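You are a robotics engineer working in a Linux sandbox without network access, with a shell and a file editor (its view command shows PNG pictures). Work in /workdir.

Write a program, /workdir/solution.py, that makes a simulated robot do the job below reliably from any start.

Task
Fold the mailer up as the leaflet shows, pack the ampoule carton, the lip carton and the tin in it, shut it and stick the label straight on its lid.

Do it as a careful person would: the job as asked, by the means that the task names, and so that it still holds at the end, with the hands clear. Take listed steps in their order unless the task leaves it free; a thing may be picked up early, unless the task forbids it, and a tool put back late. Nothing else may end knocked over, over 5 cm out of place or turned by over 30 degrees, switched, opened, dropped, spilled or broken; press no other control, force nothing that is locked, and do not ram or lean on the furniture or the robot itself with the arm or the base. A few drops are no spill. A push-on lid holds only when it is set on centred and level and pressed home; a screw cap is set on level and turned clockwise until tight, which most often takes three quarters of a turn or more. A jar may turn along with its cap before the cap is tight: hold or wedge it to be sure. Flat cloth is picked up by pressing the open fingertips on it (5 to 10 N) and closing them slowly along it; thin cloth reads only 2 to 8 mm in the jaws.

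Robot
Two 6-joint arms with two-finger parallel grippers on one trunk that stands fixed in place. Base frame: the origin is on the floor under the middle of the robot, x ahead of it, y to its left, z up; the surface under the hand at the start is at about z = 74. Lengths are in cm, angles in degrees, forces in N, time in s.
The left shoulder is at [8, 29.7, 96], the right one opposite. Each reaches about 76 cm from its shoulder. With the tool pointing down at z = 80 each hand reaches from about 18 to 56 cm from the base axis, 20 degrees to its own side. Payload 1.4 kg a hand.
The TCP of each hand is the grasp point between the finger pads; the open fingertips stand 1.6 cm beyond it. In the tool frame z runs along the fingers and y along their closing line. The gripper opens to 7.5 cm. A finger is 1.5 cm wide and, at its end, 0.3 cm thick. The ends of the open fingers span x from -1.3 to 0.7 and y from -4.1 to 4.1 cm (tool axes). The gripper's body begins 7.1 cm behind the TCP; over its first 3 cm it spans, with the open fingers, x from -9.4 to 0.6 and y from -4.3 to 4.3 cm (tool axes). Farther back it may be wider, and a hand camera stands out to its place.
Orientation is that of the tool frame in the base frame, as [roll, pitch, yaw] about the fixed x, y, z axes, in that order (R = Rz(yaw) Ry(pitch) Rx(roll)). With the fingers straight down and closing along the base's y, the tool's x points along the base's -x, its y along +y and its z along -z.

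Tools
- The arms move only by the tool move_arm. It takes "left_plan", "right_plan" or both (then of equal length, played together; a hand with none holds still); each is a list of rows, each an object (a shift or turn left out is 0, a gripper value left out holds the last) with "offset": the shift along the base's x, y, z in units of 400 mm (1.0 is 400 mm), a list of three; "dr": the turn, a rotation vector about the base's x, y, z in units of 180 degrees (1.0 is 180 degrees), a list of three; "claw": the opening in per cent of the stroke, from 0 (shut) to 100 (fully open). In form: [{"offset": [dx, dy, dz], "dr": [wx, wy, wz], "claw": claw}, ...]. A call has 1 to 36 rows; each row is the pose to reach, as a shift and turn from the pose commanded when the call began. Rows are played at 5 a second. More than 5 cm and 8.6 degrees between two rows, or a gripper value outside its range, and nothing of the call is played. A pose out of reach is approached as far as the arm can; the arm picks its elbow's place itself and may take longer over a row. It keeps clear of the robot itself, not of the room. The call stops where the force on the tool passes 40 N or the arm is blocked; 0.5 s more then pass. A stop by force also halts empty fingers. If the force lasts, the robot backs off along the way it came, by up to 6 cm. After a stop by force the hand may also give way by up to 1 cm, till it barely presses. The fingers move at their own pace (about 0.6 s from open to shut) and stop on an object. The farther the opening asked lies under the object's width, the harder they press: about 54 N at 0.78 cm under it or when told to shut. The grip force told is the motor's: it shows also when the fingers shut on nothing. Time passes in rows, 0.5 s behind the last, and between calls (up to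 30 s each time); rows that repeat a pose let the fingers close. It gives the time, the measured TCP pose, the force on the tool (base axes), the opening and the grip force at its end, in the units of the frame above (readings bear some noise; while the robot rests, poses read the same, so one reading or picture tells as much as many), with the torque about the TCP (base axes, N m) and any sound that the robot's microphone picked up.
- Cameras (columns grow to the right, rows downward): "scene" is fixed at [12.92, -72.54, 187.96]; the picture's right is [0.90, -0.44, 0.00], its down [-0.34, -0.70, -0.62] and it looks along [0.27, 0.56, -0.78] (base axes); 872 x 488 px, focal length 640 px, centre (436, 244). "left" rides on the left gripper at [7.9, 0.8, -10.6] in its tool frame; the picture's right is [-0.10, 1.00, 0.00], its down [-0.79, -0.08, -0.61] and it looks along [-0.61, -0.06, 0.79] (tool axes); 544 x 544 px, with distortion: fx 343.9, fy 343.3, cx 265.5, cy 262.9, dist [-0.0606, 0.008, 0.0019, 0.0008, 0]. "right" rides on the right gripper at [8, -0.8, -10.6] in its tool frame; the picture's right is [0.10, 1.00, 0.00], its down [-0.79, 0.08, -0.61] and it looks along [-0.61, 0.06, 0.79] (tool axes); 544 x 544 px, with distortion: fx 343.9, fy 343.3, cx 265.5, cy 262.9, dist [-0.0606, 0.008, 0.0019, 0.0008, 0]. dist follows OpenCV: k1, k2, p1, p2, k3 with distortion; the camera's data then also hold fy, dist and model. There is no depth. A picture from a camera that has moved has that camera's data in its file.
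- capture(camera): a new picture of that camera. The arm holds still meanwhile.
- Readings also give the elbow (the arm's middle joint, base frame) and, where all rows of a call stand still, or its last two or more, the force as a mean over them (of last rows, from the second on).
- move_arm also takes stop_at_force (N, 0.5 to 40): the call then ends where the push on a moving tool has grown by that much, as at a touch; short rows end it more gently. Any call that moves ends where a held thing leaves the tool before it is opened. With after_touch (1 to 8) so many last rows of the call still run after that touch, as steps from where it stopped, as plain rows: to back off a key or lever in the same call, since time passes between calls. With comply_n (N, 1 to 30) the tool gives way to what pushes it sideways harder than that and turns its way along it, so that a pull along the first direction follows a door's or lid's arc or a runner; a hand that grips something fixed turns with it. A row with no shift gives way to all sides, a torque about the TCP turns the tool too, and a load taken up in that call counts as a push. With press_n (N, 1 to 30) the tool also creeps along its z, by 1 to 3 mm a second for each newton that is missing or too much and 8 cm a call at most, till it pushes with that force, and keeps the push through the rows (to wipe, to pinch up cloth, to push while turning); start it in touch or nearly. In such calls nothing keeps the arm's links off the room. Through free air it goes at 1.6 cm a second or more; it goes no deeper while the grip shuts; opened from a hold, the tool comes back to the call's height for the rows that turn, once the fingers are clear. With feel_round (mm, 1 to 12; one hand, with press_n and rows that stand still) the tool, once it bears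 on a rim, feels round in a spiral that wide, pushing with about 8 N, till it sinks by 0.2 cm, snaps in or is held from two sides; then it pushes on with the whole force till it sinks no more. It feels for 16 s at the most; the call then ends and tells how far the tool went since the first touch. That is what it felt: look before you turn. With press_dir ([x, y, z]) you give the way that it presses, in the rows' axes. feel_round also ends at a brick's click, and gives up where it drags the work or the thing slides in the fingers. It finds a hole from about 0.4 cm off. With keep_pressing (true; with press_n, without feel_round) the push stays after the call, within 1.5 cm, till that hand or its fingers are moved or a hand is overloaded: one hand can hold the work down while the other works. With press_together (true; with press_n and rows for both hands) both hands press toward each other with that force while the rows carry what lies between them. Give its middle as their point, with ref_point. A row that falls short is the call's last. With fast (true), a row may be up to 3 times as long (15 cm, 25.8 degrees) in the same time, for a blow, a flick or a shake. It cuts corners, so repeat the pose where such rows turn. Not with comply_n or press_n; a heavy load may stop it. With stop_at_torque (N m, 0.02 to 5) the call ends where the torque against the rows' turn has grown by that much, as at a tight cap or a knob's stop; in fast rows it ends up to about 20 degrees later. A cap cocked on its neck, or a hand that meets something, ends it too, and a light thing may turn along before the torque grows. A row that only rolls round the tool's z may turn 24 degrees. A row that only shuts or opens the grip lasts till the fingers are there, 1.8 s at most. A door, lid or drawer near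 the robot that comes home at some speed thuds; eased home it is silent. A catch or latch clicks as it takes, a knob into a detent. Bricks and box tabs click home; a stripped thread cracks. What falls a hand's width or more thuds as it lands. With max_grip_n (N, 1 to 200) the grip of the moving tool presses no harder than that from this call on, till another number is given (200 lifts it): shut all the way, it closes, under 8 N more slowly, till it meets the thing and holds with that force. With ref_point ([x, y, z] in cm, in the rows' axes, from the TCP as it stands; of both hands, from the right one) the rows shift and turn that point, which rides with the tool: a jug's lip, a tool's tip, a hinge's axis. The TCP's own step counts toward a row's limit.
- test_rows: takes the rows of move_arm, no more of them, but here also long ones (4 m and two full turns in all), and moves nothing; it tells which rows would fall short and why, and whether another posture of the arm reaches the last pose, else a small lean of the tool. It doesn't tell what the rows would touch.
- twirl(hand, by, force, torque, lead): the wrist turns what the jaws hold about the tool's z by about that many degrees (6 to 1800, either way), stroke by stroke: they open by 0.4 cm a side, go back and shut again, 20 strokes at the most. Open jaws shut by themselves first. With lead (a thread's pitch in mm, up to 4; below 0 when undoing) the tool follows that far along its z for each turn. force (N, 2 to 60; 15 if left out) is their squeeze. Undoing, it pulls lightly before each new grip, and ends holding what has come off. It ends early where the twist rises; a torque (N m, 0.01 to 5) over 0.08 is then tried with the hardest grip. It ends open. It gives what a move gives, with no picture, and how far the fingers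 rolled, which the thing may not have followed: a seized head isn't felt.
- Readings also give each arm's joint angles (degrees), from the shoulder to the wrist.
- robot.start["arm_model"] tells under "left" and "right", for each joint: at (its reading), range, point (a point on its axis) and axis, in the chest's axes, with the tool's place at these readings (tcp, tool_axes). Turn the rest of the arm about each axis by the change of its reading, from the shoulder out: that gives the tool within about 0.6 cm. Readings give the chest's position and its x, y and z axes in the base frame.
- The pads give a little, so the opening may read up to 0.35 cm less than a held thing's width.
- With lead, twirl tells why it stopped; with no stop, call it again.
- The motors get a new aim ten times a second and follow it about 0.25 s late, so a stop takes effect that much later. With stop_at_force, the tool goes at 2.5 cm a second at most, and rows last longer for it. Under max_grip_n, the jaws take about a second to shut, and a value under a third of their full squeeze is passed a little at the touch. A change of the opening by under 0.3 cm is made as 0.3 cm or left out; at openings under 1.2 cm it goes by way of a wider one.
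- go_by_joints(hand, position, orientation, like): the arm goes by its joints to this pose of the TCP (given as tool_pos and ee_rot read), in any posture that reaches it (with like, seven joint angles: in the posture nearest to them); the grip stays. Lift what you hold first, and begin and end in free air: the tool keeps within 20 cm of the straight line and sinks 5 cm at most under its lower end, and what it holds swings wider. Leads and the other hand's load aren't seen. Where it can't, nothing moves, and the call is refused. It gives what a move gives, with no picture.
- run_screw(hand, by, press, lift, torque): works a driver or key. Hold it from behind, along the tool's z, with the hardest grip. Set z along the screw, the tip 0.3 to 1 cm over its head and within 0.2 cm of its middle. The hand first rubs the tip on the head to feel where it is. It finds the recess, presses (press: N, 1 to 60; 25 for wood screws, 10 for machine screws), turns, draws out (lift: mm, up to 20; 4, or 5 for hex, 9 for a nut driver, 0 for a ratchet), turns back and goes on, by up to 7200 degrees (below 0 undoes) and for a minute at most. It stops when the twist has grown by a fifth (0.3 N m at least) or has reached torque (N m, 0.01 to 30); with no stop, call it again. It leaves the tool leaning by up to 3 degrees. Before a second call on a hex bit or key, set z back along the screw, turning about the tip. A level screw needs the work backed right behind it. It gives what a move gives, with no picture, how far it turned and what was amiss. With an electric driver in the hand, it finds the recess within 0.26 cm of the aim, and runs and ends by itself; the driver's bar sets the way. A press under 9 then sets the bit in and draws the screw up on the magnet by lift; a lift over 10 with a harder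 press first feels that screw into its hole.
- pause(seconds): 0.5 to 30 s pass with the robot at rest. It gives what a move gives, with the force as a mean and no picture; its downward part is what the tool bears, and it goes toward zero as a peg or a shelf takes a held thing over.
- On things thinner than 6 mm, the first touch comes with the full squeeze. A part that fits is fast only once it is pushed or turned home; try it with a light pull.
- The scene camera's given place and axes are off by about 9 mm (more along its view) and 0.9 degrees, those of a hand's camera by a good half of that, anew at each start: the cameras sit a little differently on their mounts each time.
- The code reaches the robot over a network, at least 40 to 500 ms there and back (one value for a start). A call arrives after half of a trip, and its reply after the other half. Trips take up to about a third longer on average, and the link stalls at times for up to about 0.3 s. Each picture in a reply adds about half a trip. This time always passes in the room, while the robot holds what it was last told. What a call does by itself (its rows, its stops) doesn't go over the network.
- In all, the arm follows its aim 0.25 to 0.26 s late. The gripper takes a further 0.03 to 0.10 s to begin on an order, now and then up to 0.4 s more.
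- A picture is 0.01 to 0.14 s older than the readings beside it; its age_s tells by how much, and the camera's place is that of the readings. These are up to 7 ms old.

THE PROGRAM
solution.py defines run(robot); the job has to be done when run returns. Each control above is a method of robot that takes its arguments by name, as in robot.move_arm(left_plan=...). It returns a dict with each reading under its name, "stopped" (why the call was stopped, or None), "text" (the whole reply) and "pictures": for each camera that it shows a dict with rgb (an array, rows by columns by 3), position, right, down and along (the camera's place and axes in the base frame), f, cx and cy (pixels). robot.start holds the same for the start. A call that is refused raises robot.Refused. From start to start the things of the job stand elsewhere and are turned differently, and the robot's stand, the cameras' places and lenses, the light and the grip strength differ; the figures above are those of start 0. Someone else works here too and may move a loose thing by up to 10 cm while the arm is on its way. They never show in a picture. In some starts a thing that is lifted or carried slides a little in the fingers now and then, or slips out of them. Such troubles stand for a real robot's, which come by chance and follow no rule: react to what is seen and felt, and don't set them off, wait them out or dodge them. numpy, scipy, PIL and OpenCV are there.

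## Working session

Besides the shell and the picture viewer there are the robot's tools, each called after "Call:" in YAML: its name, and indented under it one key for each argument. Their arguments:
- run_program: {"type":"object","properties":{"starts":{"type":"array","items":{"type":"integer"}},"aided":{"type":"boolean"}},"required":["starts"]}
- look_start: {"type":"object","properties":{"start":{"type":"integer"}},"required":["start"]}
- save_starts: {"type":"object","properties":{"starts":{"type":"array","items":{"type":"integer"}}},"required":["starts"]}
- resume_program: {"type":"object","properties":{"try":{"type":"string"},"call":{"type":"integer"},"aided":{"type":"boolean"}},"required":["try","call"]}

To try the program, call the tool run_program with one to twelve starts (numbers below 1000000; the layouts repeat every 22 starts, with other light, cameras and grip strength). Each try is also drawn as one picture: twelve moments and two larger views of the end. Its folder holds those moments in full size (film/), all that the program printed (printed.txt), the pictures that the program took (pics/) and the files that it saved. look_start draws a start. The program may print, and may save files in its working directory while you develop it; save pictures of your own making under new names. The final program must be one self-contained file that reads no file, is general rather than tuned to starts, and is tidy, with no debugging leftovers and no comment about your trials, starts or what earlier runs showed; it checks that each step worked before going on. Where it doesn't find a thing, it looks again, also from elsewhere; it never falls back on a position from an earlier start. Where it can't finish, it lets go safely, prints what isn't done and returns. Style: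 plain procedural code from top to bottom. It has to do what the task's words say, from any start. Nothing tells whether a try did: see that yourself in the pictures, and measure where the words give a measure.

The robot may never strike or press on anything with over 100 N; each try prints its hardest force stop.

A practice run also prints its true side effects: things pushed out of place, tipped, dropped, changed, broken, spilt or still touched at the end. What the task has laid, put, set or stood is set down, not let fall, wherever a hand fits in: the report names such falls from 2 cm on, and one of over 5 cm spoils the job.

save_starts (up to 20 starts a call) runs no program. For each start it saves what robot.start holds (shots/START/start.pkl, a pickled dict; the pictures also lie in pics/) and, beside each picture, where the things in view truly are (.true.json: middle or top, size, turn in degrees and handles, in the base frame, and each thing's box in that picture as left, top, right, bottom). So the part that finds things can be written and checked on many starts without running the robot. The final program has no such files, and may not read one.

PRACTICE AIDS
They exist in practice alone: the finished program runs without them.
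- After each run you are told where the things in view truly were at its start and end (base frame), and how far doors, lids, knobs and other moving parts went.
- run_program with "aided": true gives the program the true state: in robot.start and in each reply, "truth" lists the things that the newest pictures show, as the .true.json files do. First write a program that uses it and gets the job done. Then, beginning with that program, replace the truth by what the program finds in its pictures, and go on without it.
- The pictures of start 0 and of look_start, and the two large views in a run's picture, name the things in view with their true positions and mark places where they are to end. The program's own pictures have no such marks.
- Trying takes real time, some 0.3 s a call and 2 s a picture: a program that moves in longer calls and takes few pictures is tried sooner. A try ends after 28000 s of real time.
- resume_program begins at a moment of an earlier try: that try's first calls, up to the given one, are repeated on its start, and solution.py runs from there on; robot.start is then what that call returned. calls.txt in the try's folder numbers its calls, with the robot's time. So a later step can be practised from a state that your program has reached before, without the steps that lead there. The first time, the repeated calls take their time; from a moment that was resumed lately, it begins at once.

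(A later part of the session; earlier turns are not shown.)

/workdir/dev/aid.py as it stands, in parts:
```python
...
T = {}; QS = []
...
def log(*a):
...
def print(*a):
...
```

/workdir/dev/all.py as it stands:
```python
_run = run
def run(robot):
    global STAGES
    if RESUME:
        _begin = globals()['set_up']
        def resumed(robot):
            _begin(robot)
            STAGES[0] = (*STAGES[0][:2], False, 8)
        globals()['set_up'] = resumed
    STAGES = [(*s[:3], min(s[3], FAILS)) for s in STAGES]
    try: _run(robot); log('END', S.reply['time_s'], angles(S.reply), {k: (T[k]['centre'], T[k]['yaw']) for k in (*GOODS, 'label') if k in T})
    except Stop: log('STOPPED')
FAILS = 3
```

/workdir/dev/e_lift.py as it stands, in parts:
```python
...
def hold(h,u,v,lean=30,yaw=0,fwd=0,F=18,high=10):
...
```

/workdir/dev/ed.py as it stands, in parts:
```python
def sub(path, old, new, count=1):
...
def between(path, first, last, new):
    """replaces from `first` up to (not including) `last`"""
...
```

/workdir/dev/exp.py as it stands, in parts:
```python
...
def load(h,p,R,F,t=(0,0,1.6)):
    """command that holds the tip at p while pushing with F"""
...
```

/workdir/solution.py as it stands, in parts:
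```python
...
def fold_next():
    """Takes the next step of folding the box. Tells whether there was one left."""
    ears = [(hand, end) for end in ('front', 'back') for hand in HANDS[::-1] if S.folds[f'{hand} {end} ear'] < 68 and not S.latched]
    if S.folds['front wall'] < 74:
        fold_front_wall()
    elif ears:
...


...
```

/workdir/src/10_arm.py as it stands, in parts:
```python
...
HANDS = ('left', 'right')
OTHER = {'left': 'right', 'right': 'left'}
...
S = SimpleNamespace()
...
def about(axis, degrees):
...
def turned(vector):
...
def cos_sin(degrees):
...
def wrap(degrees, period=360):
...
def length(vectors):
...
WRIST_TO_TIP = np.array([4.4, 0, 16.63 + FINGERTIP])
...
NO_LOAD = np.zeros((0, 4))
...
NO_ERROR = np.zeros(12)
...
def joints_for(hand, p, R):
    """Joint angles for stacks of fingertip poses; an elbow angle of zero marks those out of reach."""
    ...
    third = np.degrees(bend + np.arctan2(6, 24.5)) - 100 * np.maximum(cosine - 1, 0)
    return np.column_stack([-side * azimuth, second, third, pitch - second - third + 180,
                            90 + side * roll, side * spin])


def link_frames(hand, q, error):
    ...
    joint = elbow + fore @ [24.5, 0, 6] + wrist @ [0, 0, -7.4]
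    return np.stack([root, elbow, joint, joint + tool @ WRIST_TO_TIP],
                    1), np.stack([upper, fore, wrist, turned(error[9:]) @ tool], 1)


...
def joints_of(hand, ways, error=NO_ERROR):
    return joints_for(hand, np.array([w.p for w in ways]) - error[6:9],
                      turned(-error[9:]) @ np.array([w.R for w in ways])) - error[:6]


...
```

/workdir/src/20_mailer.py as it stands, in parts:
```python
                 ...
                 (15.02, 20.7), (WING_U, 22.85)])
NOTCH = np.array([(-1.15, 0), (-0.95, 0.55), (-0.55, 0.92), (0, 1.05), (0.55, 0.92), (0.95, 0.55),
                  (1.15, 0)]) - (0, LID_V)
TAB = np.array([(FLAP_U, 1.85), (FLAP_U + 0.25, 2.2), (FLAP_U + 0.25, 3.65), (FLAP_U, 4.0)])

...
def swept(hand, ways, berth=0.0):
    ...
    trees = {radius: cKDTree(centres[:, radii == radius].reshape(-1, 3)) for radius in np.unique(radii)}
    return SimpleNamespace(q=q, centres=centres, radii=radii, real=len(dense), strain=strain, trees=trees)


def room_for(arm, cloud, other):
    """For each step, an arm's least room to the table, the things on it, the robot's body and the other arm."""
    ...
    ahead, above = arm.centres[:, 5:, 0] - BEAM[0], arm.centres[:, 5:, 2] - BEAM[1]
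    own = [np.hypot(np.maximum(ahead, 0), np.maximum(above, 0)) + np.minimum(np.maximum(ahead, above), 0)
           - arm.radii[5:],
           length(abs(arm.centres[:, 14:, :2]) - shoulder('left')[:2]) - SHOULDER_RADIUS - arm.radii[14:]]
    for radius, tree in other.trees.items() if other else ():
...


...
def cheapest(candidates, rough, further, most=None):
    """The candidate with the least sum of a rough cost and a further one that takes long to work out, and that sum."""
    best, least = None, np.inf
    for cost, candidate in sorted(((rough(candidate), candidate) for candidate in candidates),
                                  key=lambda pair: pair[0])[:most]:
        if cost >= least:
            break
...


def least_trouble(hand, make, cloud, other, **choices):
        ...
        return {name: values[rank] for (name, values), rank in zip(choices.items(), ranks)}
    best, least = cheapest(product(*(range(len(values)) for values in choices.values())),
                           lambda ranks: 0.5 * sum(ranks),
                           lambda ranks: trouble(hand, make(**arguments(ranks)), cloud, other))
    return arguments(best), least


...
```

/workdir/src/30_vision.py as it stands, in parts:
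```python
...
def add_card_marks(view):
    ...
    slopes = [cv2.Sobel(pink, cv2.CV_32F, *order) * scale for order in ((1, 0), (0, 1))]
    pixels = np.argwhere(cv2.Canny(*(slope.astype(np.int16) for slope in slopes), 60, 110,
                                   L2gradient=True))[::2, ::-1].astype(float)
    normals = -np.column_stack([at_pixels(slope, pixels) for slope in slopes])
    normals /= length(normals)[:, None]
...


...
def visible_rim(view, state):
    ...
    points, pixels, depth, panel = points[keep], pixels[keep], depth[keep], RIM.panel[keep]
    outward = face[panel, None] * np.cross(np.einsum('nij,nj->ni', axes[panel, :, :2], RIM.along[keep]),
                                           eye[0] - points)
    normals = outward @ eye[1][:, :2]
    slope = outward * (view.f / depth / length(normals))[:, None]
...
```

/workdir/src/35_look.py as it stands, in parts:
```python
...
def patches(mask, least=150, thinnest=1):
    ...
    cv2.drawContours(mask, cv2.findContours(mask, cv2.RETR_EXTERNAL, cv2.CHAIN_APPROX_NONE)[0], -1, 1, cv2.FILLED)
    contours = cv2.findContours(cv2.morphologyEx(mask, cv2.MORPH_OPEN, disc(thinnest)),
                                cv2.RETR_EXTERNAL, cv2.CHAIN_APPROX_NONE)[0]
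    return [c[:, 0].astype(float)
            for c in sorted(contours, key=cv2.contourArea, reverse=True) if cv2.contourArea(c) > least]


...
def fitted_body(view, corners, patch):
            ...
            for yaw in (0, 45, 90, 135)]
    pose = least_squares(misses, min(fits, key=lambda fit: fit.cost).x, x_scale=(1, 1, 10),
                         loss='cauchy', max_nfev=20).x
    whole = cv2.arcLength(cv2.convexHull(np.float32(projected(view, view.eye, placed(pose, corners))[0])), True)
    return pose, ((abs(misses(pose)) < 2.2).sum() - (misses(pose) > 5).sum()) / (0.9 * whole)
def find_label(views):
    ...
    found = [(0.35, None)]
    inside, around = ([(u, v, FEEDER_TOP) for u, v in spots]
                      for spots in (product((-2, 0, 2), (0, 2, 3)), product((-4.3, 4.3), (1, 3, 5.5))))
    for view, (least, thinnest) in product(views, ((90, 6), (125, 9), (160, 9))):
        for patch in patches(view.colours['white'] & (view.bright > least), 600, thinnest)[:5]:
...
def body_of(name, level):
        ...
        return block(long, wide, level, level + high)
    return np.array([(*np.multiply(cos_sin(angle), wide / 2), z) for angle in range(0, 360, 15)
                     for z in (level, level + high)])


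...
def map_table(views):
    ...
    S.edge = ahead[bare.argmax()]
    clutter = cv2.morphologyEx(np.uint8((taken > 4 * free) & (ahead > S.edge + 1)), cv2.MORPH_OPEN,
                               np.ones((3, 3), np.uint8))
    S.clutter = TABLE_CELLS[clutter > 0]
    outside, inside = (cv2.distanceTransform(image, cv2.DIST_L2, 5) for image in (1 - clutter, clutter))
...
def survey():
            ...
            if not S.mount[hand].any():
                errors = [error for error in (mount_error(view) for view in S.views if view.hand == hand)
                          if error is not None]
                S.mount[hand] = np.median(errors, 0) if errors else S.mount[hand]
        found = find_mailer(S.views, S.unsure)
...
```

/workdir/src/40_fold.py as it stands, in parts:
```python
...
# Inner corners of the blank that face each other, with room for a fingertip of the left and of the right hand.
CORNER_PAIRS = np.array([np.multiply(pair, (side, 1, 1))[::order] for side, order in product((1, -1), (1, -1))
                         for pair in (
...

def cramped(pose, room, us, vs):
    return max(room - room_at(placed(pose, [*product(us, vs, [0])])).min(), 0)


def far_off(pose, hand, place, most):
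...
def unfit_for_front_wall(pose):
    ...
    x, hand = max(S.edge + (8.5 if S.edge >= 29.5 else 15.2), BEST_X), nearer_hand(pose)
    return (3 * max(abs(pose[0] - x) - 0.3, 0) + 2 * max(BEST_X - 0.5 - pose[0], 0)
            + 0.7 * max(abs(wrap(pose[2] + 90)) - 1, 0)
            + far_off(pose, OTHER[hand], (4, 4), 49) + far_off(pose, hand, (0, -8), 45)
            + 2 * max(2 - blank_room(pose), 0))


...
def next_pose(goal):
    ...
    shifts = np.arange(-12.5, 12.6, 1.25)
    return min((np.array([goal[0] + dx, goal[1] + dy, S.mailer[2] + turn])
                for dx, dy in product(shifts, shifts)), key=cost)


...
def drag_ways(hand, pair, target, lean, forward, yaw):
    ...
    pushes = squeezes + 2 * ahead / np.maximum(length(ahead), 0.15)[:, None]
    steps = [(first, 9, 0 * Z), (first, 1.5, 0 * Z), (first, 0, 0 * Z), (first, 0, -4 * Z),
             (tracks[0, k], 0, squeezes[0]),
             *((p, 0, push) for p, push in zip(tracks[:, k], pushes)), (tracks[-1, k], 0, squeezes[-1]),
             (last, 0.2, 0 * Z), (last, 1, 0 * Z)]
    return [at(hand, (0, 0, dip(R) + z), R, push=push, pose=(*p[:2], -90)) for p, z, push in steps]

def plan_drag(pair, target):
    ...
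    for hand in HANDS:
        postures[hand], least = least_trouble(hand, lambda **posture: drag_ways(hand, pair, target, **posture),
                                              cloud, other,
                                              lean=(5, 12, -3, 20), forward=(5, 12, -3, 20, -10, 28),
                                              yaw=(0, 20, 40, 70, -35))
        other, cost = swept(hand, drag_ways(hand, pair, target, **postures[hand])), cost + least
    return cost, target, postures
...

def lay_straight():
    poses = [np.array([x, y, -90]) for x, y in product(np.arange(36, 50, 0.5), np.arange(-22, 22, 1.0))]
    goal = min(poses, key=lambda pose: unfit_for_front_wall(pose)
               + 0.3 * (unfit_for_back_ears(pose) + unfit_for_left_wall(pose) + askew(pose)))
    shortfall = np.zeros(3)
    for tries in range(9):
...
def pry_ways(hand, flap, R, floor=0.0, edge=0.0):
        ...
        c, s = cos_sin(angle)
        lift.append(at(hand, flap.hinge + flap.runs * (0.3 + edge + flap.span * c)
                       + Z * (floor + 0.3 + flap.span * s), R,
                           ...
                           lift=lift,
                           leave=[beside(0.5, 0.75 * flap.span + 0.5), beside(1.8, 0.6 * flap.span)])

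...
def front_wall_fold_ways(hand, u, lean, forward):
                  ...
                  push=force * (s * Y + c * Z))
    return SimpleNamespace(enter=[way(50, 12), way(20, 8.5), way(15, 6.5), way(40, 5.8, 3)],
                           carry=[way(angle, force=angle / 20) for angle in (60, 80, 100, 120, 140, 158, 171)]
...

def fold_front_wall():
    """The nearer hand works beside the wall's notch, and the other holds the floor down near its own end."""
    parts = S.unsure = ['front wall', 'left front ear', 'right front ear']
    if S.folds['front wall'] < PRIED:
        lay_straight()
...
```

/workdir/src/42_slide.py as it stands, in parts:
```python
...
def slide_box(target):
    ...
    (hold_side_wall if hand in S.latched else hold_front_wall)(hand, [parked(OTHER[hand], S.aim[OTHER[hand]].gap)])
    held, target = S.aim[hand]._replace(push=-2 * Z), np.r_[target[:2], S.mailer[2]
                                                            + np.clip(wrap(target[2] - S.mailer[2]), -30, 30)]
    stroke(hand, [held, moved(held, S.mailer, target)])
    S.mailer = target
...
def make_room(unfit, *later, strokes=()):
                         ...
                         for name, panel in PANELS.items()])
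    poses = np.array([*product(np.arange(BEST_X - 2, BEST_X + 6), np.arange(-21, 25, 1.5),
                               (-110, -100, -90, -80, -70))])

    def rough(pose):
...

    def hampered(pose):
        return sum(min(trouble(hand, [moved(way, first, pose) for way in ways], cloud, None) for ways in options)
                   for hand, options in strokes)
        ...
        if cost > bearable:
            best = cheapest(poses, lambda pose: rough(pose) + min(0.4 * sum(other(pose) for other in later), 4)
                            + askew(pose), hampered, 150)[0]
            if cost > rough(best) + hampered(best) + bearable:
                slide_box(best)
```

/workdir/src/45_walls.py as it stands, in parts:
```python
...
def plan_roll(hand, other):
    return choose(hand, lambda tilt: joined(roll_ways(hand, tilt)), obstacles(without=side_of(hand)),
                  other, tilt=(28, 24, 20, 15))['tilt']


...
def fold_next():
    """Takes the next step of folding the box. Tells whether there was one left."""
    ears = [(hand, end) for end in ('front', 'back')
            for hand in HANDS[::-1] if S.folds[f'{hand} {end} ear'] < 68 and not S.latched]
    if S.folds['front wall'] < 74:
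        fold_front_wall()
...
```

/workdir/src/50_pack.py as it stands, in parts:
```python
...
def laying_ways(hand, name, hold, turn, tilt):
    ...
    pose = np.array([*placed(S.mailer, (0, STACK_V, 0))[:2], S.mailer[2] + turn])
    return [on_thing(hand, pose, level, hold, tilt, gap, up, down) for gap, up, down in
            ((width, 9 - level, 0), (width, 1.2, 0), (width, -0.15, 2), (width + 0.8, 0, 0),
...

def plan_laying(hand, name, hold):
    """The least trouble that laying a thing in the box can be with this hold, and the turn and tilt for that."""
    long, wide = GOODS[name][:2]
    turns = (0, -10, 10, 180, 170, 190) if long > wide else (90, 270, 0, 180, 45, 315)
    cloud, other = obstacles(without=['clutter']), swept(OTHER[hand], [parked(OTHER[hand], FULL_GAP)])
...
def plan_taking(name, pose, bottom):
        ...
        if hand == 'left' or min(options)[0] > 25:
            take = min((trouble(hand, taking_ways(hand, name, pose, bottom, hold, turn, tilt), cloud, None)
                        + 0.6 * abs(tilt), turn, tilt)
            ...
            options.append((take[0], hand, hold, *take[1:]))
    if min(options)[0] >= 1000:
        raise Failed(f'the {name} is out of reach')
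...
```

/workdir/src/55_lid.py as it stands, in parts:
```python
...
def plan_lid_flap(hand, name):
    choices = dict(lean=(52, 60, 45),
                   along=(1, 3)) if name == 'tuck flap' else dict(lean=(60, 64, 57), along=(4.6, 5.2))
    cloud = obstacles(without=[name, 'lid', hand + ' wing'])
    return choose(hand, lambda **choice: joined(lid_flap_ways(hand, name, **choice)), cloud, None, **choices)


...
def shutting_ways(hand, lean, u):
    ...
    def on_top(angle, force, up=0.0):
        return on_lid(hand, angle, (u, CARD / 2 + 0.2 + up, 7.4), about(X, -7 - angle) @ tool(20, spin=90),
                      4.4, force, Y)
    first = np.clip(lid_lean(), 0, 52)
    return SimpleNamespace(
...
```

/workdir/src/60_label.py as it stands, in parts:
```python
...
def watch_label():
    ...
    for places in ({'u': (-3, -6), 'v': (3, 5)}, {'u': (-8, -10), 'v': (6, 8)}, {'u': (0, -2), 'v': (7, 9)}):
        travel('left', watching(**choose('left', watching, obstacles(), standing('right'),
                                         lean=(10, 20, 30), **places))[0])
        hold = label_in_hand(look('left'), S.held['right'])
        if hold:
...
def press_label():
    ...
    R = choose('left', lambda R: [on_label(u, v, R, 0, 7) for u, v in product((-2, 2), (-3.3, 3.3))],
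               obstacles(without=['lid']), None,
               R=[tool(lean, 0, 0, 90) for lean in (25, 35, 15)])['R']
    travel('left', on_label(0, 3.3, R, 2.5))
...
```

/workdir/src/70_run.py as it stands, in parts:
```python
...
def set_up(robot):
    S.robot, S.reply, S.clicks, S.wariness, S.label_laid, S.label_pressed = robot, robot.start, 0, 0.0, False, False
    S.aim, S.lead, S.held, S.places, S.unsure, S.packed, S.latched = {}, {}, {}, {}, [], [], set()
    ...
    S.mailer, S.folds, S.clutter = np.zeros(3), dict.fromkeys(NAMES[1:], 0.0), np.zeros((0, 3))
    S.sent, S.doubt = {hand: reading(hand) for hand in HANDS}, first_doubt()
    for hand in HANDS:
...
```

```bash
cd /workdir; python3 - <<'E'
import sys; sys.path.insert(0,'dev')
from ed import *
SL, EA = 'src/42_slide.py', 'src/44_ears.py'
sub(A, """    return np.column_stack([-side * azimuth, second, third, pitch - second - third + 180,
                            90 + side * roll, side * spin])
""", """    fourth = pitch - second - third + 180
    return np.column_stack([-side * azimuth, second, third, fourth, 90 + side * roll, side * spin])
""")
sub(A, """    return np.stack([root, elbow, joint, joint + tool @ WRIST_TO_TIP],
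                    1), np.stack([upper, fore, wrist, turned(error[9:]) @ tool], 1)
""", """    origins = np.stack([root, elbow, joint, joint + tool @ WRIST_TO_TIP], 1)
    return origins, np.stack([upper, fore, wrist, turned(error[9:]) @ tool], 1)
""")
sub(A, """    return joints_for(hand, np.array([w.p for w in ways]) - error[6:9],
                      turned(-error[9:]) @ np.array([w.R for w in ways])) - error[:6]
""", """    p, R = np.array([w.p for w in ways]), np.array([w.R for w in ways])
    return joints_for(hand, p - error[6:9], turned(-error[9:]) @ R) - error[:6]
""")
sub(A, """    found = re.findall(r'(left|right) hand out of reach.*?row (\\d+).*?short by ([\\d.]+) cm and ([\\d.]+)',
                       S.reply['text'])
""", """    pattern = r'(left|right) hand out of reach.*?row (\\d+).*?short by ([\\d.]+) cm and ([\\d.]+)'
    found = re.findall(pattern, S.reply['text'])
""")
sub(M, """NOTCH = np.array([(-1.15, 0), (-0.95, 0.55), (-0.55, 0.92), (0, 1.05), (0.55, 0.92), (0.95, 0.55),
                  (1.15, 0)]) - (0, LID_V)
""", """NOTCH = np.array([(-1.15, 0), (-0.95, 0.55), (-0.55, 0.92), (0, 1.05),
                  (0.55, 0.92), (0.95, 0.55), (1.15, 0)]) - (0, LID_V)
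""")
sub(M, """    own = [np.hypot(np.maximum(ahead, 0), np.maximum(above, 0)) + np.minimum(np.maximum(ahead, above), 0)
           - arm.radii[5:],
""", """    to_beam = np.hypot(np.maximum(ahead, 0), np.maximum(above, 0)) + np.minimum(np.maximum(ahead, above), 0)
    own = [to_beam - arm.radii[5:],
""")
sub(M, """    best, least = None, np.inf
    for cost, candidate in sorted(((rough(candidate), candidate) for candidate in candidates),
                                  key=lambda pair: pair[0])[:most]:
""", """    ranked = sorted(((rough(candidate), candidate) for candidate in candidates), key=lambda pair: pair[0])
    best, least = None, np.inf
    for cost, candidate in ranked[:most]:
""")
between(M, "    best, least = cheapest(product(*(range(len(values))", "    return arguments(best), least", """    all_ranks = product(*(range(len(values)) for values in choices.values()))
    best, least = cheapest(all_ranks, lambda ranks: 0.5 * sum(ranks),
                           lambda ranks: trouble(hand, make(**arguments(ranks)), cloud, other))
""")
sub(V, """    pixels = np.argwhere(cv2.Canny(*(slope.astype(np.int16) for slope in slopes), 60, 110,
                                   L2gradient=True))[::2, ::-1].astype(float)
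""", """    edges = cv2.Canny(*(slope.astype(np.int16) for slope in slopes), 60, 110, L2gradient=True)
    pixels = np.argwhere(edges)[::2, ::-1].astype(float)
""")
sub(V, """    outward = face[panel, None] * np.cross(np.einsum('nij,nj->ni', axes[panel, :, :2], RIM.along[keep]),
                                           eye[0] - points)
""", """    along = np.einsum('nij,nj->ni', axes[panel, :, :2], RIM.along[keep])
    outward = face[panel, None] * np.cross(along, eye[0] - points)
""")
sub(L, """    contours = cv2.findContours(cv2.morphologyEx(mask, cv2.MORPH_OPEN, disc(thinnest)),
                                cv2.RETR_EXTERNAL, cv2.CHAIN_APPROX_NONE)[0]
    return [c[:, 0].astype(float)
            for c in sorted(contours, key=cv2.contourArea, reverse=True) if cv2.contourArea(c) > least]
""", """    mask = cv2.morphologyEx(mask, cv2.MORPH_OPEN, disc(thinnest))
    contours = cv2.findContours(mask, cv2.RETR_EXTERNAL, cv2.CHAIN_APPROX_NONE)[0]
    contours = sorted(contours, key=cv2.contourArea, reverse=True)
    return [contour[:, 0].astype(float) for contour in contours if cv2.contourArea(contour) > least]
""")
sub(L, """    pose = least_squares(misses, min(fits, key=lambda fit: fit.cost).x, x_scale=(1, 1, 10),
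                         loss='cauchy', max_nfev=20).x
""", """    rough = min(fits, key=lambda fit: fit.cost).x
    pose = least_squares(misses, rough, x_scale=(1, 1, 10), loss='cauchy', max_nfev=20).x
""")
sub(L, """    inside, around = ([(u, v, FEEDER_TOP) for u, v in spots]
                      for spots in (product((-2, 0, 2), (0, 2, 3)), product((-4.3, 4.3), (1, 3, 5.5))))
""", """    inside = [*product((-2, 0, 2), (0, 2, 3), [FEEDER_TOP])]
    around = [*product((-4.3, 4.3), (1, 3, 5.5), [FEEDER_TOP])]
""")
sub(L, """    return np.array([(*np.multiply(cos_sin(angle), wide / 2), z) for angle in range(0, 360, 15)
                     for z in (level, level + high)])
""", """    return np.array([(*np.multiply(cos_sin(angle), wide / 2), z)
                     for angle in range(0, 360, 15) for z in (level, level + high)])
""")
sub(L, """    clutter = cv2.morphologyEx(np.uint8((taken > 4 * free) & (ahead > S.edge + 1)), cv2.MORPH_OPEN,
                               np.ones((3, 3), np.uint8))
""", """    clutter = np.uint8((taken > 4 * free) & (ahead > S.edge + 1))
    clutter = cv2.morphologyEx(clutter, cv2.MORPH_OPEN, np.ones((3, 3), np.uint8))
""")
sub(L, """                errors = [error for error in (mount_error(view) for view in S.views if view.hand == hand)
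                          if error is not None]
""", """                errors = [mount_error(view) for view in S.views if view.hand == hand]
                errors = [error for error in errors if error is not None]
""")
between(F, "CORNER_PAIRS = np.array(", "\n\n\ndef cramped", """FACING_CORNERS = [[(15.7, -6.25, 0), (-15.7, 6.25, 0)], [(9.35, 23.45, 0), (-15.7, -6.25, 0)],
                  [(9.35, 23.45, 0), (0, -12, 0)]]
CORNER_PAIRS = np.array([np.multiply(pair, (side, 1, 1))[::order]
                         for side, order, pair in product((1, -1), (1, -1), FACING_CORNERS)])""")
sub(F, """    return (3 * max(abs(pose[0] - x) - 0.3, 0) + 2 * max(BEST_X - 0.5 - pose[0], 0)
            + 0.7 * max(abs(wrap(pose[2] + 90)) - 1, 0)
            + far_off(pose, OTHER[hand], (4, 4), 49) + far_off(pose, hand, (0, -8), 45)
            + 2 * max(2 - blank_room(pose), 0))
""", """    return (3 * max(abs(pose[0] - x) - 0.3, 0) + 2 * max(BEST_X - 0.5 - pose[0], 0)
            + 0.7 * max(abs(wrap(pose[2] + 90)) - 1, 0) + far_off(pose, OTHER[hand], (4, 4), 49)
            + far_off(pose, hand, (0, -8), 45) + 2 * max(2 - blank_room(pose), 0))
""")
sub(F, """    return min((np.array([goal[0] + dx, goal[1] + dy, S.mailer[2] + turn])
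                for dx, dy in product(shifts, shifts)), key=cost)
""", """    return min(map(np.array, product(goal[0] + shifts, goal[1] + shifts, [S.mailer[2] + turn])), key=cost)
""")
sub(F, """    steps = [(first, 9, 0 * Z), (first, 1.5, 0 * Z), (first, 0, 0 * Z), (first, 0, -4 * Z),
             (tracks[0, k], 0, squeezes[0]),
             *((p, 0, push) for p, push in zip(tracks[:, k], pushes)), (tracks[-1, k], 0, squeezes[-1]),
             (last, 0.2, 0 * Z), (last, 1, 0 * Z)]
""", """    steps = [(first, 9, 0 * Z), (first, 1.5, 0 * Z), (first, 0, 0 * Z), (first, 0, -4 * Z),
             (tracks[0, k], 0, squeezes[0]), *((p, 0, push) for p, push in zip(tracks[:, k], pushes)),
             (tracks[-1, k], 0, squeezes[-1]), (last, 0.2, 0 * Z), (last, 1, 0 * Z)]
""")
sub(F, """        postures[hand], least = least_trouble(hand, lambda **posture: drag_ways(hand, pair, target, **posture),
                                              cloud, other,
                                              lean=(5, 12, -3, 20), forward=(5, 12, -3, 20, -10, 28),
                                              yaw=(0, 20, 40, 70, -35))
""", """        postures[hand], least = least_trouble(
            hand, lambda **posture: drag_ways(hand, pair, target, **posture), cloud, other,
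            lean=(5, 12, -3, 20), forward=(5, 12, -3, 20, -10, 28), yaw=(0, 20, 40, 70, -35))
""")
sub(F, """def lay_straight():
    poses = [np.array([x, y, -90]) for x, y in product(np.arange(36, 50, 0.5), np.arange(-22, 22, 1.0))]
    goal = min(poses, key=lambda pose: unfit_for_front_wall(pose)
               + 0.3 * (unfit_for_back_ears(pose) + unfit_for_left_wall(pose) + askew(pose)))
""", """def lay_straight():
    def unfit(pose):
        return unfit_for_front_wall(pose) + 0.3 * (unfit_for_back_ears(pose) + unfit_for_left_wall(pose) + askew(pose))
    goal = min(map(np.array, product(np.arange(36, 50, 0.5), np.arange(-22, 22), [-90])), key=unfit)
""")
between(F, "        lift.append(at(hand, flap.hinge + flap.runs * (0.3 + edge", "                           leave=[beside(0.5, 0.75", """        place = flap.hinge + flap.runs * (0.3 + edge + flap.span * c) + Z * (floor + 0.3 + flap.span * s)
        lift.append(at(hand, place, R, push=-7.5 * (c * flap.runs + 0.3 * s * Z)))
    return SimpleNamespace(over=[beside(1.3, 9), beside(1.3, 3)],
                           touch=[beside(1.3, dip(R)), beside(1.3, dip(R) - 0.1, down=6)],
                           push=[beside(1.3, floor, 2, 4), beside(0, floor, 10, 4), beside(0, floor, 7.5, 3)],
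                           lift=lift,
""")
between(F, "    return SimpleNamespace(enter=[way(50, 12)", "\n\n\ndef fold_front_wall", """    return SimpleNamespace(
        enter=[way(50, 12), way(20, 8.5), way(15, 6.5), way(40, 5.8, 3)],
        carry=[way(angle, force=angle / 20) for angle in (60, 80, 100, 120, 140, 158, 171)] + [way(171, force=13)],
        leave=[way(171, force=6), way(150, force=4), way(120, force=2), way(95), way(80), way(70, 8), way(70, 11)])""")
between(SL, "    held, target = S.aim[hand]._replace(push=-2 * Z)", "    stroke(hand, [held, moved", """    held = S.aim[hand]._replace(push=-2 * Z)
    target = np.r_[target[:2], S.mailer[2] + np.clip(wrap(target[2] - S.mailer[2]), -30, 30)]
""")
sub(SL, """    poses = np.array([*product(np.arange(BEST_X - 2, BEST_X + 6), np.arange(-21, 25, 1.5),
                               (-110, -100, -90, -80, -70))])
""", """    poses = np.array([*product(np.arange(BEST_X - 2, BEST_X + 6), np.arange(-21, 25, 1.5), range(-110, -60, 10))])
""")
sub(SL, """    def hampered(pose):
""", """    def with_later(pose):
        return rough(pose) + min(0.4 * sum(other(pose) for other in later), 4) + askew(pose)

    def hampered(pose):
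""")
between(SL, "            best = cheapest(poses, lambda", "            if cost > rough(best)", "            best = cheapest(poses, with_later, hampered, 150)[0]\n")
sub(W, """    return choose(hand, lambda tilt: joined(roll_ways(hand, tilt)), obstacles(without=side_of(hand)),
                  other, tilt=(28, 24, 20, 15))['tilt']
""", """    cloud = obstacles(without=side_of(hand))
    return choose(hand, lambda tilt: joined(roll_ways(hand, tilt)), cloud, other, tilt=(28, 24, 20, 15))['tilt']
""")
sub(W, """    ears = [(hand, end) for end in ('front', 'back')
            for hand in HANDS[::-1] if S.folds[f'{hand} {end} ear'] < 68 and not S.latched]
""", """    ears = [(hand, end) for end in ('front', 'back') for hand in HANDS[::-1]
            if S.folds[f'{hand} {end} ear'] < 68 and not S.latched]
""")
between(P, "    return [on_thing(hand, pose, level, hold, tilt, gap, up, down) for gap", "\n\n\ndef plan_laying", """    steps = ((width, 9 - level, 0), (width, 1.2, 0), (width, -0.15, 2),
             (width + 0.8, 0, 0), (width + 0.8, 9.5 - level, 0))
    return [on_thing(hand, pose, level, hold, tilt, gap, up, down) for gap, up, down in steps]""")
between(P, "            take = min((trouble(hand, taking_ways", "    if min(options)[0] >= 1000:", """            turns = range(0, 360, 180 if long > wide else 30)
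            cost, turn, tilt = min((trouble(hand, taking_ways(hand, name, pose, bottom, hold, turn, tilt), cloud, None)
                                    + 0.6 * abs(tilt), turn, tilt) for turn, tilt in product(turns, (0, 7, -7)))
            if cost < 1000:
                cost += plan_laying(hand, name, hold)[0] + 0.5 * hold[1] + 0.02 * abs(hold[0] - 25)
            options.append((cost, hand, hold, turn, tilt))
""")
sub(D, """    choices = dict(lean=(52, 60, 45),
                   along=(1, 3)) if name == 'tuck flap' else dict(lean=(60, 64, 57), along=(4.6, 5.2))
    cloud = obstacles(without=[name, 'lid', hand + ' wing'])
    return choose(hand, lambda **choice: joined(lid_flap_ways(hand, name, **choice)), cloud, None, **choices)
""", """    leans, places = ((52, 60, 45), (1, 3)) if name == 'tuck flap' else ((60, 64, 57), (4.6, 5.2))
    return choose(hand, lambda **choice: joined(lid_flap_ways(hand, name, **choice)),
                  obstacles(without=[name, 'lid', hand + ' wing']), None, lean=leans, along=places)
""")
sub(D, """        return on_lid(hand, angle, (u, CARD / 2 + 0.2 + up, 7.4), about(X, -7 - angle) @ tool(20, spin=90),
                      4.4, force, Y)
""", """        R = about(X, -7 - angle) @ tool(20, spin=90)
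        return on_lid(hand, angle, (u, CARD / 2 + 0.2 + up, 7.4), R, 4.4, force, Y)
""")
sub(B, """        travel('left', watching(**choose('left', watching, obstacles(), standing('right'),
                                         lean=(10, 20, 30), **places))[0])
""", """        chosen = choose('left', watching, obstacles(), standing('right'), lean=(10, 20, 30), **places)
        travel('left', watching(**chosen)[0])
""")
sub(B, """               obstacles(without=['lid']), None,
               R=[""", """               obstacles(without=['lid']), None, R=[""")
between(R, "    S.robot, S.reply, S.clicks", "    S.sent, S.doubt", """    S.robot, S.reply, S.clicks, S.wariness = robot, robot.start, 0, 0.0
    S.aim, S.lead, S.held, S.places, S.unsure = {}, {}, {}, {}, []
    S.error, S.load, S.bears_at = (dict.fromkeys(HANDS, value) for value in (NO_ERROR, NO_LOAD, 0))
    S.mount, S.cast = dict.fromkeys(HANDS, np.zeros(3)), dict.fromkeys(HANDS, np.zeros(2))
    S.mailer, S.folds, S.clutter = np.zeros(3), dict.fromkeys(NAMES[1:], 0.0), np.zeros((0, 3))
    S.latched, S.packed, S.label_laid, S.label_pressed = set(), [], False, False
""")
E
python3 dev/wrap.py; cat src/*.py | awk 'length>120' | wc -l; cat src/*.py > /tmp/s.py; python3 - <<'E'
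import ast, collections, re
s=open('/tmp/s.py').read(); t=ast.parse(s)
names=collections.Counter(n.id for n in ast.walk(t) if isinstance(n,ast.Name) and isinstance(n.ctx,ast.Load))
top=[]
for n in t.body:
    if isinstance(n,(ast.FunctionDef,ast.ClassDef)): top.append(n.name)
    elif isinstance(n,ast.Assign): top+=[x.id for x in ast.walk(n.targets[0]) if isinstance(x,ast.Name)]
    elif isinstance(n,(ast.Import,ast.ImportFrom)): top+=[a.asname or a.name for a in n.names]
print('unused top', [n for n in top if not names[n]], 'dups', [n for n,c in collections.Counter(top).items() if c>1])
for f in ast.walk(t):
    if isinstance(f,ast.FunctionDef):
        st={n.id for n in ast.walk(f) if isinstance(n,ast.Name) and isinstance(n.ctx,ast.Store)}|{a.arg for a in f.args.args}
        ld={n.id for n in ast.walk(f) if isinstance(n,ast.Name) and isinstance(n.ctx,ast.Load)}
        if st-ld-{'_'}: print(f.name, st-ld)
E
time dev/mk dev/all.py -d 0 6 10
```

```text
0
unused top ['run'] dups []
--- start 0
  drag [ 41.    0.2 -74. ] -> [ 41.5   0.  -90. ] room [3.5 3.5 3.1 3.1 3.7]
    plan [-15.7    6.25  15.7   -6.25] [ 41.5   0.  -90. ] 0.0 [[5, 5, 0], [5, 5, 0]] 0 s
    plan [-15.7    6.25  15.7   -6.25] [ 41.5   0.  -90. ] 0.0 [[5, 5, 0], [5, 5, 0]] 0 s
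  choose hold_down l {'place': (7.4, 3.0), 'lean': 48, 'forward': 10, 'turn': (-25, 0)} cost 4.4 margin 39 q3 66 strain 18 room 0.8 (0.6s) cloud 1.8 ball 39 row 0/1 at [-8.  1.  2.] table 3.5 beam 18.5 arm 1.8
> fold_front_ear_right [ 41.61  -0.04 -93.4 ] 
> slide_box [ 41.61  -0.04 -93.4 ] (array([  37.5,    1.5, -100. ]),)
  room far [ 41.61  -0.04 -93.4 ] -> [  37.5    1.5 -100. ] unfit 0.0 (1 s)
  room far [  37.5    1.5 -100. ] -> [  37.5    1.5 -100. ] unfit 0.0 (0 s)
  room unfit_for_left_wall [  37.5    1.5 -100. ] -> [  37.5    1.5 -100. ] unfit 0.0 (0 s)
  TRAVEL right arrive room 0.9 margin 9 cloud 3.3 ball 47 row 3/11 at [15.  6. 15.] table 12.6 beam 0.9 arm 25.4
> slide_box [  37.5    1.5 -100. ] (array([ 38.5,  13.5, -90. ]),)
  room unfit_for_right_wall [  37.5    1.5 -100. ] -> [ 38.5  13.5 -90. ] unfit 0.0 (1 s)
> slide_box [ 38.5  13.5 -90. ] (array([ 38.5,   3. , -90. ]),)
  plan ampoule carton ('left', (25, 0), 0, 0) take 0.0 lay [ 5.78  0.   12.  ]
  plan lip carton ('left', (35, 0), 180, 0) take 0.0 lay [ 4.04  0.   12.  ]
  plan tin ('left', (35, 0), 30, 0) take 0.0 lay [ 0. 90.  0.]
  TRAVEL right take_label room 0.8 margin 12 cloud 0.8 ball 47 row 21/22 at [34.  7.  6.] table 7.9 beam 5.3 arm 38.6
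PRINT The label is not seen to lie straight in its place.
END 775.8  {'ampoule carton': ([59.5, 38.5, 75.2], -88.0), 'lip carton': ([41.5, 38.5, 75.2], -88.0), 'tin': ([48.8, 38.5, 75.2], -90.0), 'label': ([50.7, -33.2, 81.5], -111.0)}
dry ok 775.8 s 333 calls 87 looks
--- start 6
  drag [ 49.  -19.3 -46. ] -> [ 38. -11. -90.] room [2.7 3.1 3.5 1.5 0.5]
    plan [-15.7    6.25  15.7   -6.25] [ 38. -11. -90.] 2.1 [[5, 5, 0], [5, 12, 70]] 0 s
    plan [-15.7    6.25  15.7   -6.25] [ 38. -11. -90.] 2.1 [[5, 5, 0], [5, 12, 70]] 0 s
  drag [ 37.34 -10.51 -92.62] -> [ 38.46 -11.35 -90.  ] room [ 0.5 -0.5 -0.5 -0.5 -0.5]
    plan [-15.7   -6.25  15.7    6.25] [ 38.46 -11.35 -90.  ] 0.0 [[5, 5, 0], [5, 5, 0]] 0 s
    plan [-15.7   -6.25  15.7    6.25] [ 38.46 -11.35 -90.  ] 0.0 [[5, 5, 0], [5, 5, 0]] 0 s
> fold_front_ear_right [ 39.18 -11.89 -88.31] 
> slide_box [ 39.18 -11.89 -88.31] (array([ 40.5, -18. , -90. ]),)
> slide_box [ 40.5 -18.  -90. ] (array([ 40.5, -12. , -80. ]),)
  room far [ 40.5 -18.  -90. ] -> [ 40.5 -12.  -80. ] unfit 0.2 (2 s)
> slide_box [ 40.5 -12.  -80. ] (array([ 40.5, -18. , -90. ]),)
  room far [ 40.5 -12.  -80. ] -> [ 40.5 -18.  -90. ] unfit 1.6 (1 s)
> slide_box [ 40.5 -18.  -90. ] (array([ 40.5, -21. , -90. ]),)
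  room unfit_for_left_wall [ 40.5 -18.  -90. ] -> [ 40.5 -21.  -90. ] unfit 14.2 (1 s)
> slide_box [ 40.5 -21.  -90. ] (array([ 40.5,  -7.5, -90. ]),)
  choose hold_side_wall l {'forward': 24, 'v': -0.5} cost 3.6 margin 26 q3 48 strain 8 room 0.8 (0.1s) cloud 2.2 ball 25 row 3/7 at [-7.  6. 15.] table 9.0 beam 6.9 arm 1.8
  room unfit_for_right_wall [ 40.5 -21.  -90. ] -> [ 40.5  -7.5 -90. ] unfit 5.1 (2 s)
> slide_box [ 40.5  -7.5 -90. ] (array([ 36.5,  -1.5, -90. ]),)
  plan ampoule carton ('left', (45, 0), 0, 0) take 0.0 lay [ 6.15  0.   12.  ]
  plan lip carton ('left', (35, 0), 0, 0) take 0.0 lay [ 4.04  0.   12.  ]
  plan tin ('left', (35, 0), 0, 0) take 0.0 lay [ 0. 90.  0.]
  TRAVEL right take_label room 0.8 margin 10 cloud 0.8 ball 47 row 25/26 at [48. 15.  7.] table 6.9 beam 2.0 arm 54.9
PRINT The label is not seen to lie straight in its place.
END 852.2  {'ampoule carton': ([66.1, 18.6, 75.2], -81.0), 'lip carton': ([48.3, 16.4, 75.2], -81.0), 'tin': ([55.5, 17.3, 75.2], -83.0), 'label': ([56.7, -49.5, 81.5], -88.0)}
dry ok 852.2 s 367 calls 97 looks
--- start 10
  drag [  41.5   10.  -222. ] -> [  36.     15.75 -178.  ] room [5.5  4.5  4.7  5.29 7.09]
    plan [ -0.   -12.    -9.35  23.45] [  36.     15.75 -178.  ] 0.1 [[5, 5, 0], [5, 5, 0]] 0 s
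    plan [ -0.   -12.    -9.35  23.45] [  36.     15.75 -178.  ] 0.1 [[5, 5, 0], [5, 5, 0]] 0 s
  drag [  35.65   16.12 -175.19] -> [  33.75    9.24 -132.6 ] room [7.09 5.89 3.89 3.5  3.5 ]
    plan [  0.   -12.     9.35  23.45] [  33.75    9.24 -132.6 ] 5.8 [[-3, 5, 70], [5, -3, -35]] 1 s
    plan [  0.   -12.     9.35  23.45] [  33.75    9.24 -132.6 ] 5.8 [[-3, 5, 70], [5, -3, -35]] 1 s
  drag [  33.63    8.81 -129.91] -> [ 38.66   7.23 -90.  ] room [3.5 4.5 2.5 0.5 0.5]
    plan [-15.7   -6.25  15.7    6.25] [ 38.66   7.23 -90.  ] 1.0 [[5, 5, 0], [5, 5, 40]] 0 s
    plan [-15.7   -6.25  15.7    6.25] [ 38.66   7.23 -90.  ] 1.0 [[5, 5, 0], [5, 5, 40]] 0 s
  drag [ 39.09   7.09 -86.59] -> [ 38.25   7.16 -90.  ] room [-0.5 -0.5  0.5  0.5  0.5]
    plan [-15.7    6.25  15.7   -6.25] [ 38.25   7.16 -90.  ] 1.0 [[5, 5, 0], [5, 5, 40]] 0 s
    plan [-15.7    6.25  15.7   -6.25] [ 38.25   7.16 -90.  ] 1.0 [[5, 5, 0], [5, 5, 40]] 0 s
> fold_front_ear_right [ 37.45   7.23 -93.21] 
> slide_box [ 37.45   7.23 -93.21] (array([ 37.5,   9. , -90. ]),)
  room far [ 37.45   7.23 -93.21] -> [ 37.5   9.  -90. ] unfit 0.0 (1 s)
  room far [ 37.5   9.  -90. ] -> [ 37.5   9.  -90. ] unfit 0.0 (0 s)
> slide_box [ 37.5   9.  -90. ] (array([  36.5,    4.5, -100. ]),)
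  room unfit_for_left_wall [ 37.5   9.  -90. ] -> [  36.5    4.5 -100. ] unfit 0.0 (1 s)
  TRAVEL right arrive room -0.1 margin 9 cloud 5.5 ball 47 row 7/18 at [13.  6. 16.] table 12.6 beam -0.1 arm 22.6
> slide_box [  36.5    4.5 -100. ] (array([ 36.5,  19.5, -90. ]),)
  room unfit_for_right_wall [  36.5    4.5 -100. ] -> [ 36.5  19.5 -90. ] unfit 3.1 (1 s)
  choose hold_down l {'place': (3, 0), 'lean': 20, 'forward': 10, 'turn': (25, 90)} cost 3.8 margin 32 q3 132 strain 15 room 0.7 (2.7s) cloud 0.7 ball 19 row 4/8 at [-1.  7. 20.] table 7.3 beam 5.7 arm 11.6
> slide_box [ 36.5  19.5 -90. ] (array([ 38.5,   3. , -90. ]),)
  plan ampoule carton ('left', (25, 0), 0, 0) take 0.0 lay [ 5.78  0.   12.  ]
  plan lip carton ('left', (35, 0), 180, 0) take 0.0 lay [ 4.04  0.   12.  ]
  plan tin ('left', (35, 0), 30, 0) take 0.0 lay [ 0. 90.  0.]
  TRAVEL right take_label room 0.4 margin 8 cloud 0.4 ball 47 row 23/24 at [29. -3.  6.] table 7.8 beam 2.4 arm 33.4
  TRAVEL right lay_label room 0.5 margin 23 cloud 0.5 ball 55 row 0/20 at [30.  5.  8.] table 14.1 beam 10.8 arm 2.6
  choose lay_label l {'lean': 55, 'yaw': -15} cost 4.1 margin 33 q3 92 strain 6 room 0.5 (0.1s) cloud 0.7 ball 38 row 5/6 at [-10.   6.   7.] table 5.8 beam 21.0 arm 1.5
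PRINT The label is not seen to lie straight in its place.
END 843.8  {'ampoule carton': ([49.7, 43.6, 75.2], -85.0), 'lip carton': ([31.7, 42.7, 75.2], -85.0), 'tin': ([39.0, 43.0, 75.2], -87.0), 'label': ([41.8, -27.6, 81.5], -81.0)}
dry ok 843.8 s 360 calls 101 looks
real	1m24.615s
user	1m23.450s
sys	0m0.393s
```

```bash
cd /workdir; cp -r src old/src_ctx20b; python3 - <<'E'
import json
for k in range(2,14):
    t=[t for t in json.load(open(f'shots/{k}/pics/000_scene.true.json'))['things'] if t['name']=='mailer'][0]; print(k,t['centre'],t['yaw'])
E
cat > dev/faults.py <<'E'
FAULT = set()
_set_up2 = set_up
def set_up(robot):
    _set_up2(robot); c = tuple(np.round(T['mailer']['centre'][:2]))
    for k, names in FAULTS.items():
        if length(np.subtract(k, T['mailer']['centre'][:2])) < 0.4: FAULT.update(names)
    log('FAULTS', FAULT)
_lift, _steps = lift_side_flap, seating_steps
def lift_side_flap(hand):
    if 'entry ' + hand in FAULT: FAULT.remove('entry ' + hand); log('== forced entry miss', hand); return
    _lift(hand)
def seating_steps():
    hand = sys._getframe(1).f_locals['hand']
    if 'seat ' + hand in FAULT: FAULT.remove('seat ' + hand); log('== forced seat miss', hand); return _steps()[:2]
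    return _steps()
E
```

```text
2 [33.9, -6.2, 74.1] -92.0
3 [33.4, -3.6, 74.1] -97.0
4 [38.0, 5.7, 74.1] -65.0
5 [44.5, -6.1, 74.1] -65.0
6 [49.0, -19.3, 74.1] -46.0
7 [46.5, 5.7, 74.1] -103.0
8 [34.8, 1.2, 74.1] -107.0
9 [32.8, 0.9, 74.1] -99.0
10 [41.5, 10.0, 74.1] 138.0
11 [47.5, 4.0, 74.1] 141.0
12 [47.5, 3.6, 74.1] -51.0
13 [39.2, -7.3, 74.1] -85.0
```

```bash
cd /workdir; cat dev/faults.py dev/all.py > dev/t_faults.py; cat >> dev/t_faults.py <<'E'
FAULTS = {(33.9, -6.2): ['entry left'], (33.4, -3.6): ['entry right'], (38.0, 5.7): ['seat left'], (44.5, -6.1): ['seat left', 'entry right'], (46.5, 5.7): ['seat right']}
E
dev/mk dev/t_faults.py -d 4 2>&1 | tail -12; dev/mk dev/t_faults.py
```

```text
  room far [ 38.56   0.46 -92.89] -> [  36.5    3.  -100. ] unfit 0.0 (1 s)
  room far [  36.5    3.  -100. ] -> [  36.5    3.  -100. ] unfit 0.0 (0 s)
  room unfit_for_left_wall [  36.5    3.  -100. ] -> [  36.5    3.  -100. ] unfit 0.0 (0 s)
== forced seat miss left
PRINT Trying again, as the tabs of the left wall did not click home.Traceback (most recent call last):
  File "/workdir/solution.py", line 1882, in build_left_wall
    roll_side('left', tilt)
    ~~~~~~~~~^^^^^^^^^^^^^^
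  File "/workdir/solution.py", line 1865, in roll_side
    raise Failed(f'the tabs of the {hand} wall did not click home')
Failed: the tabs of the left wall did not click home
```

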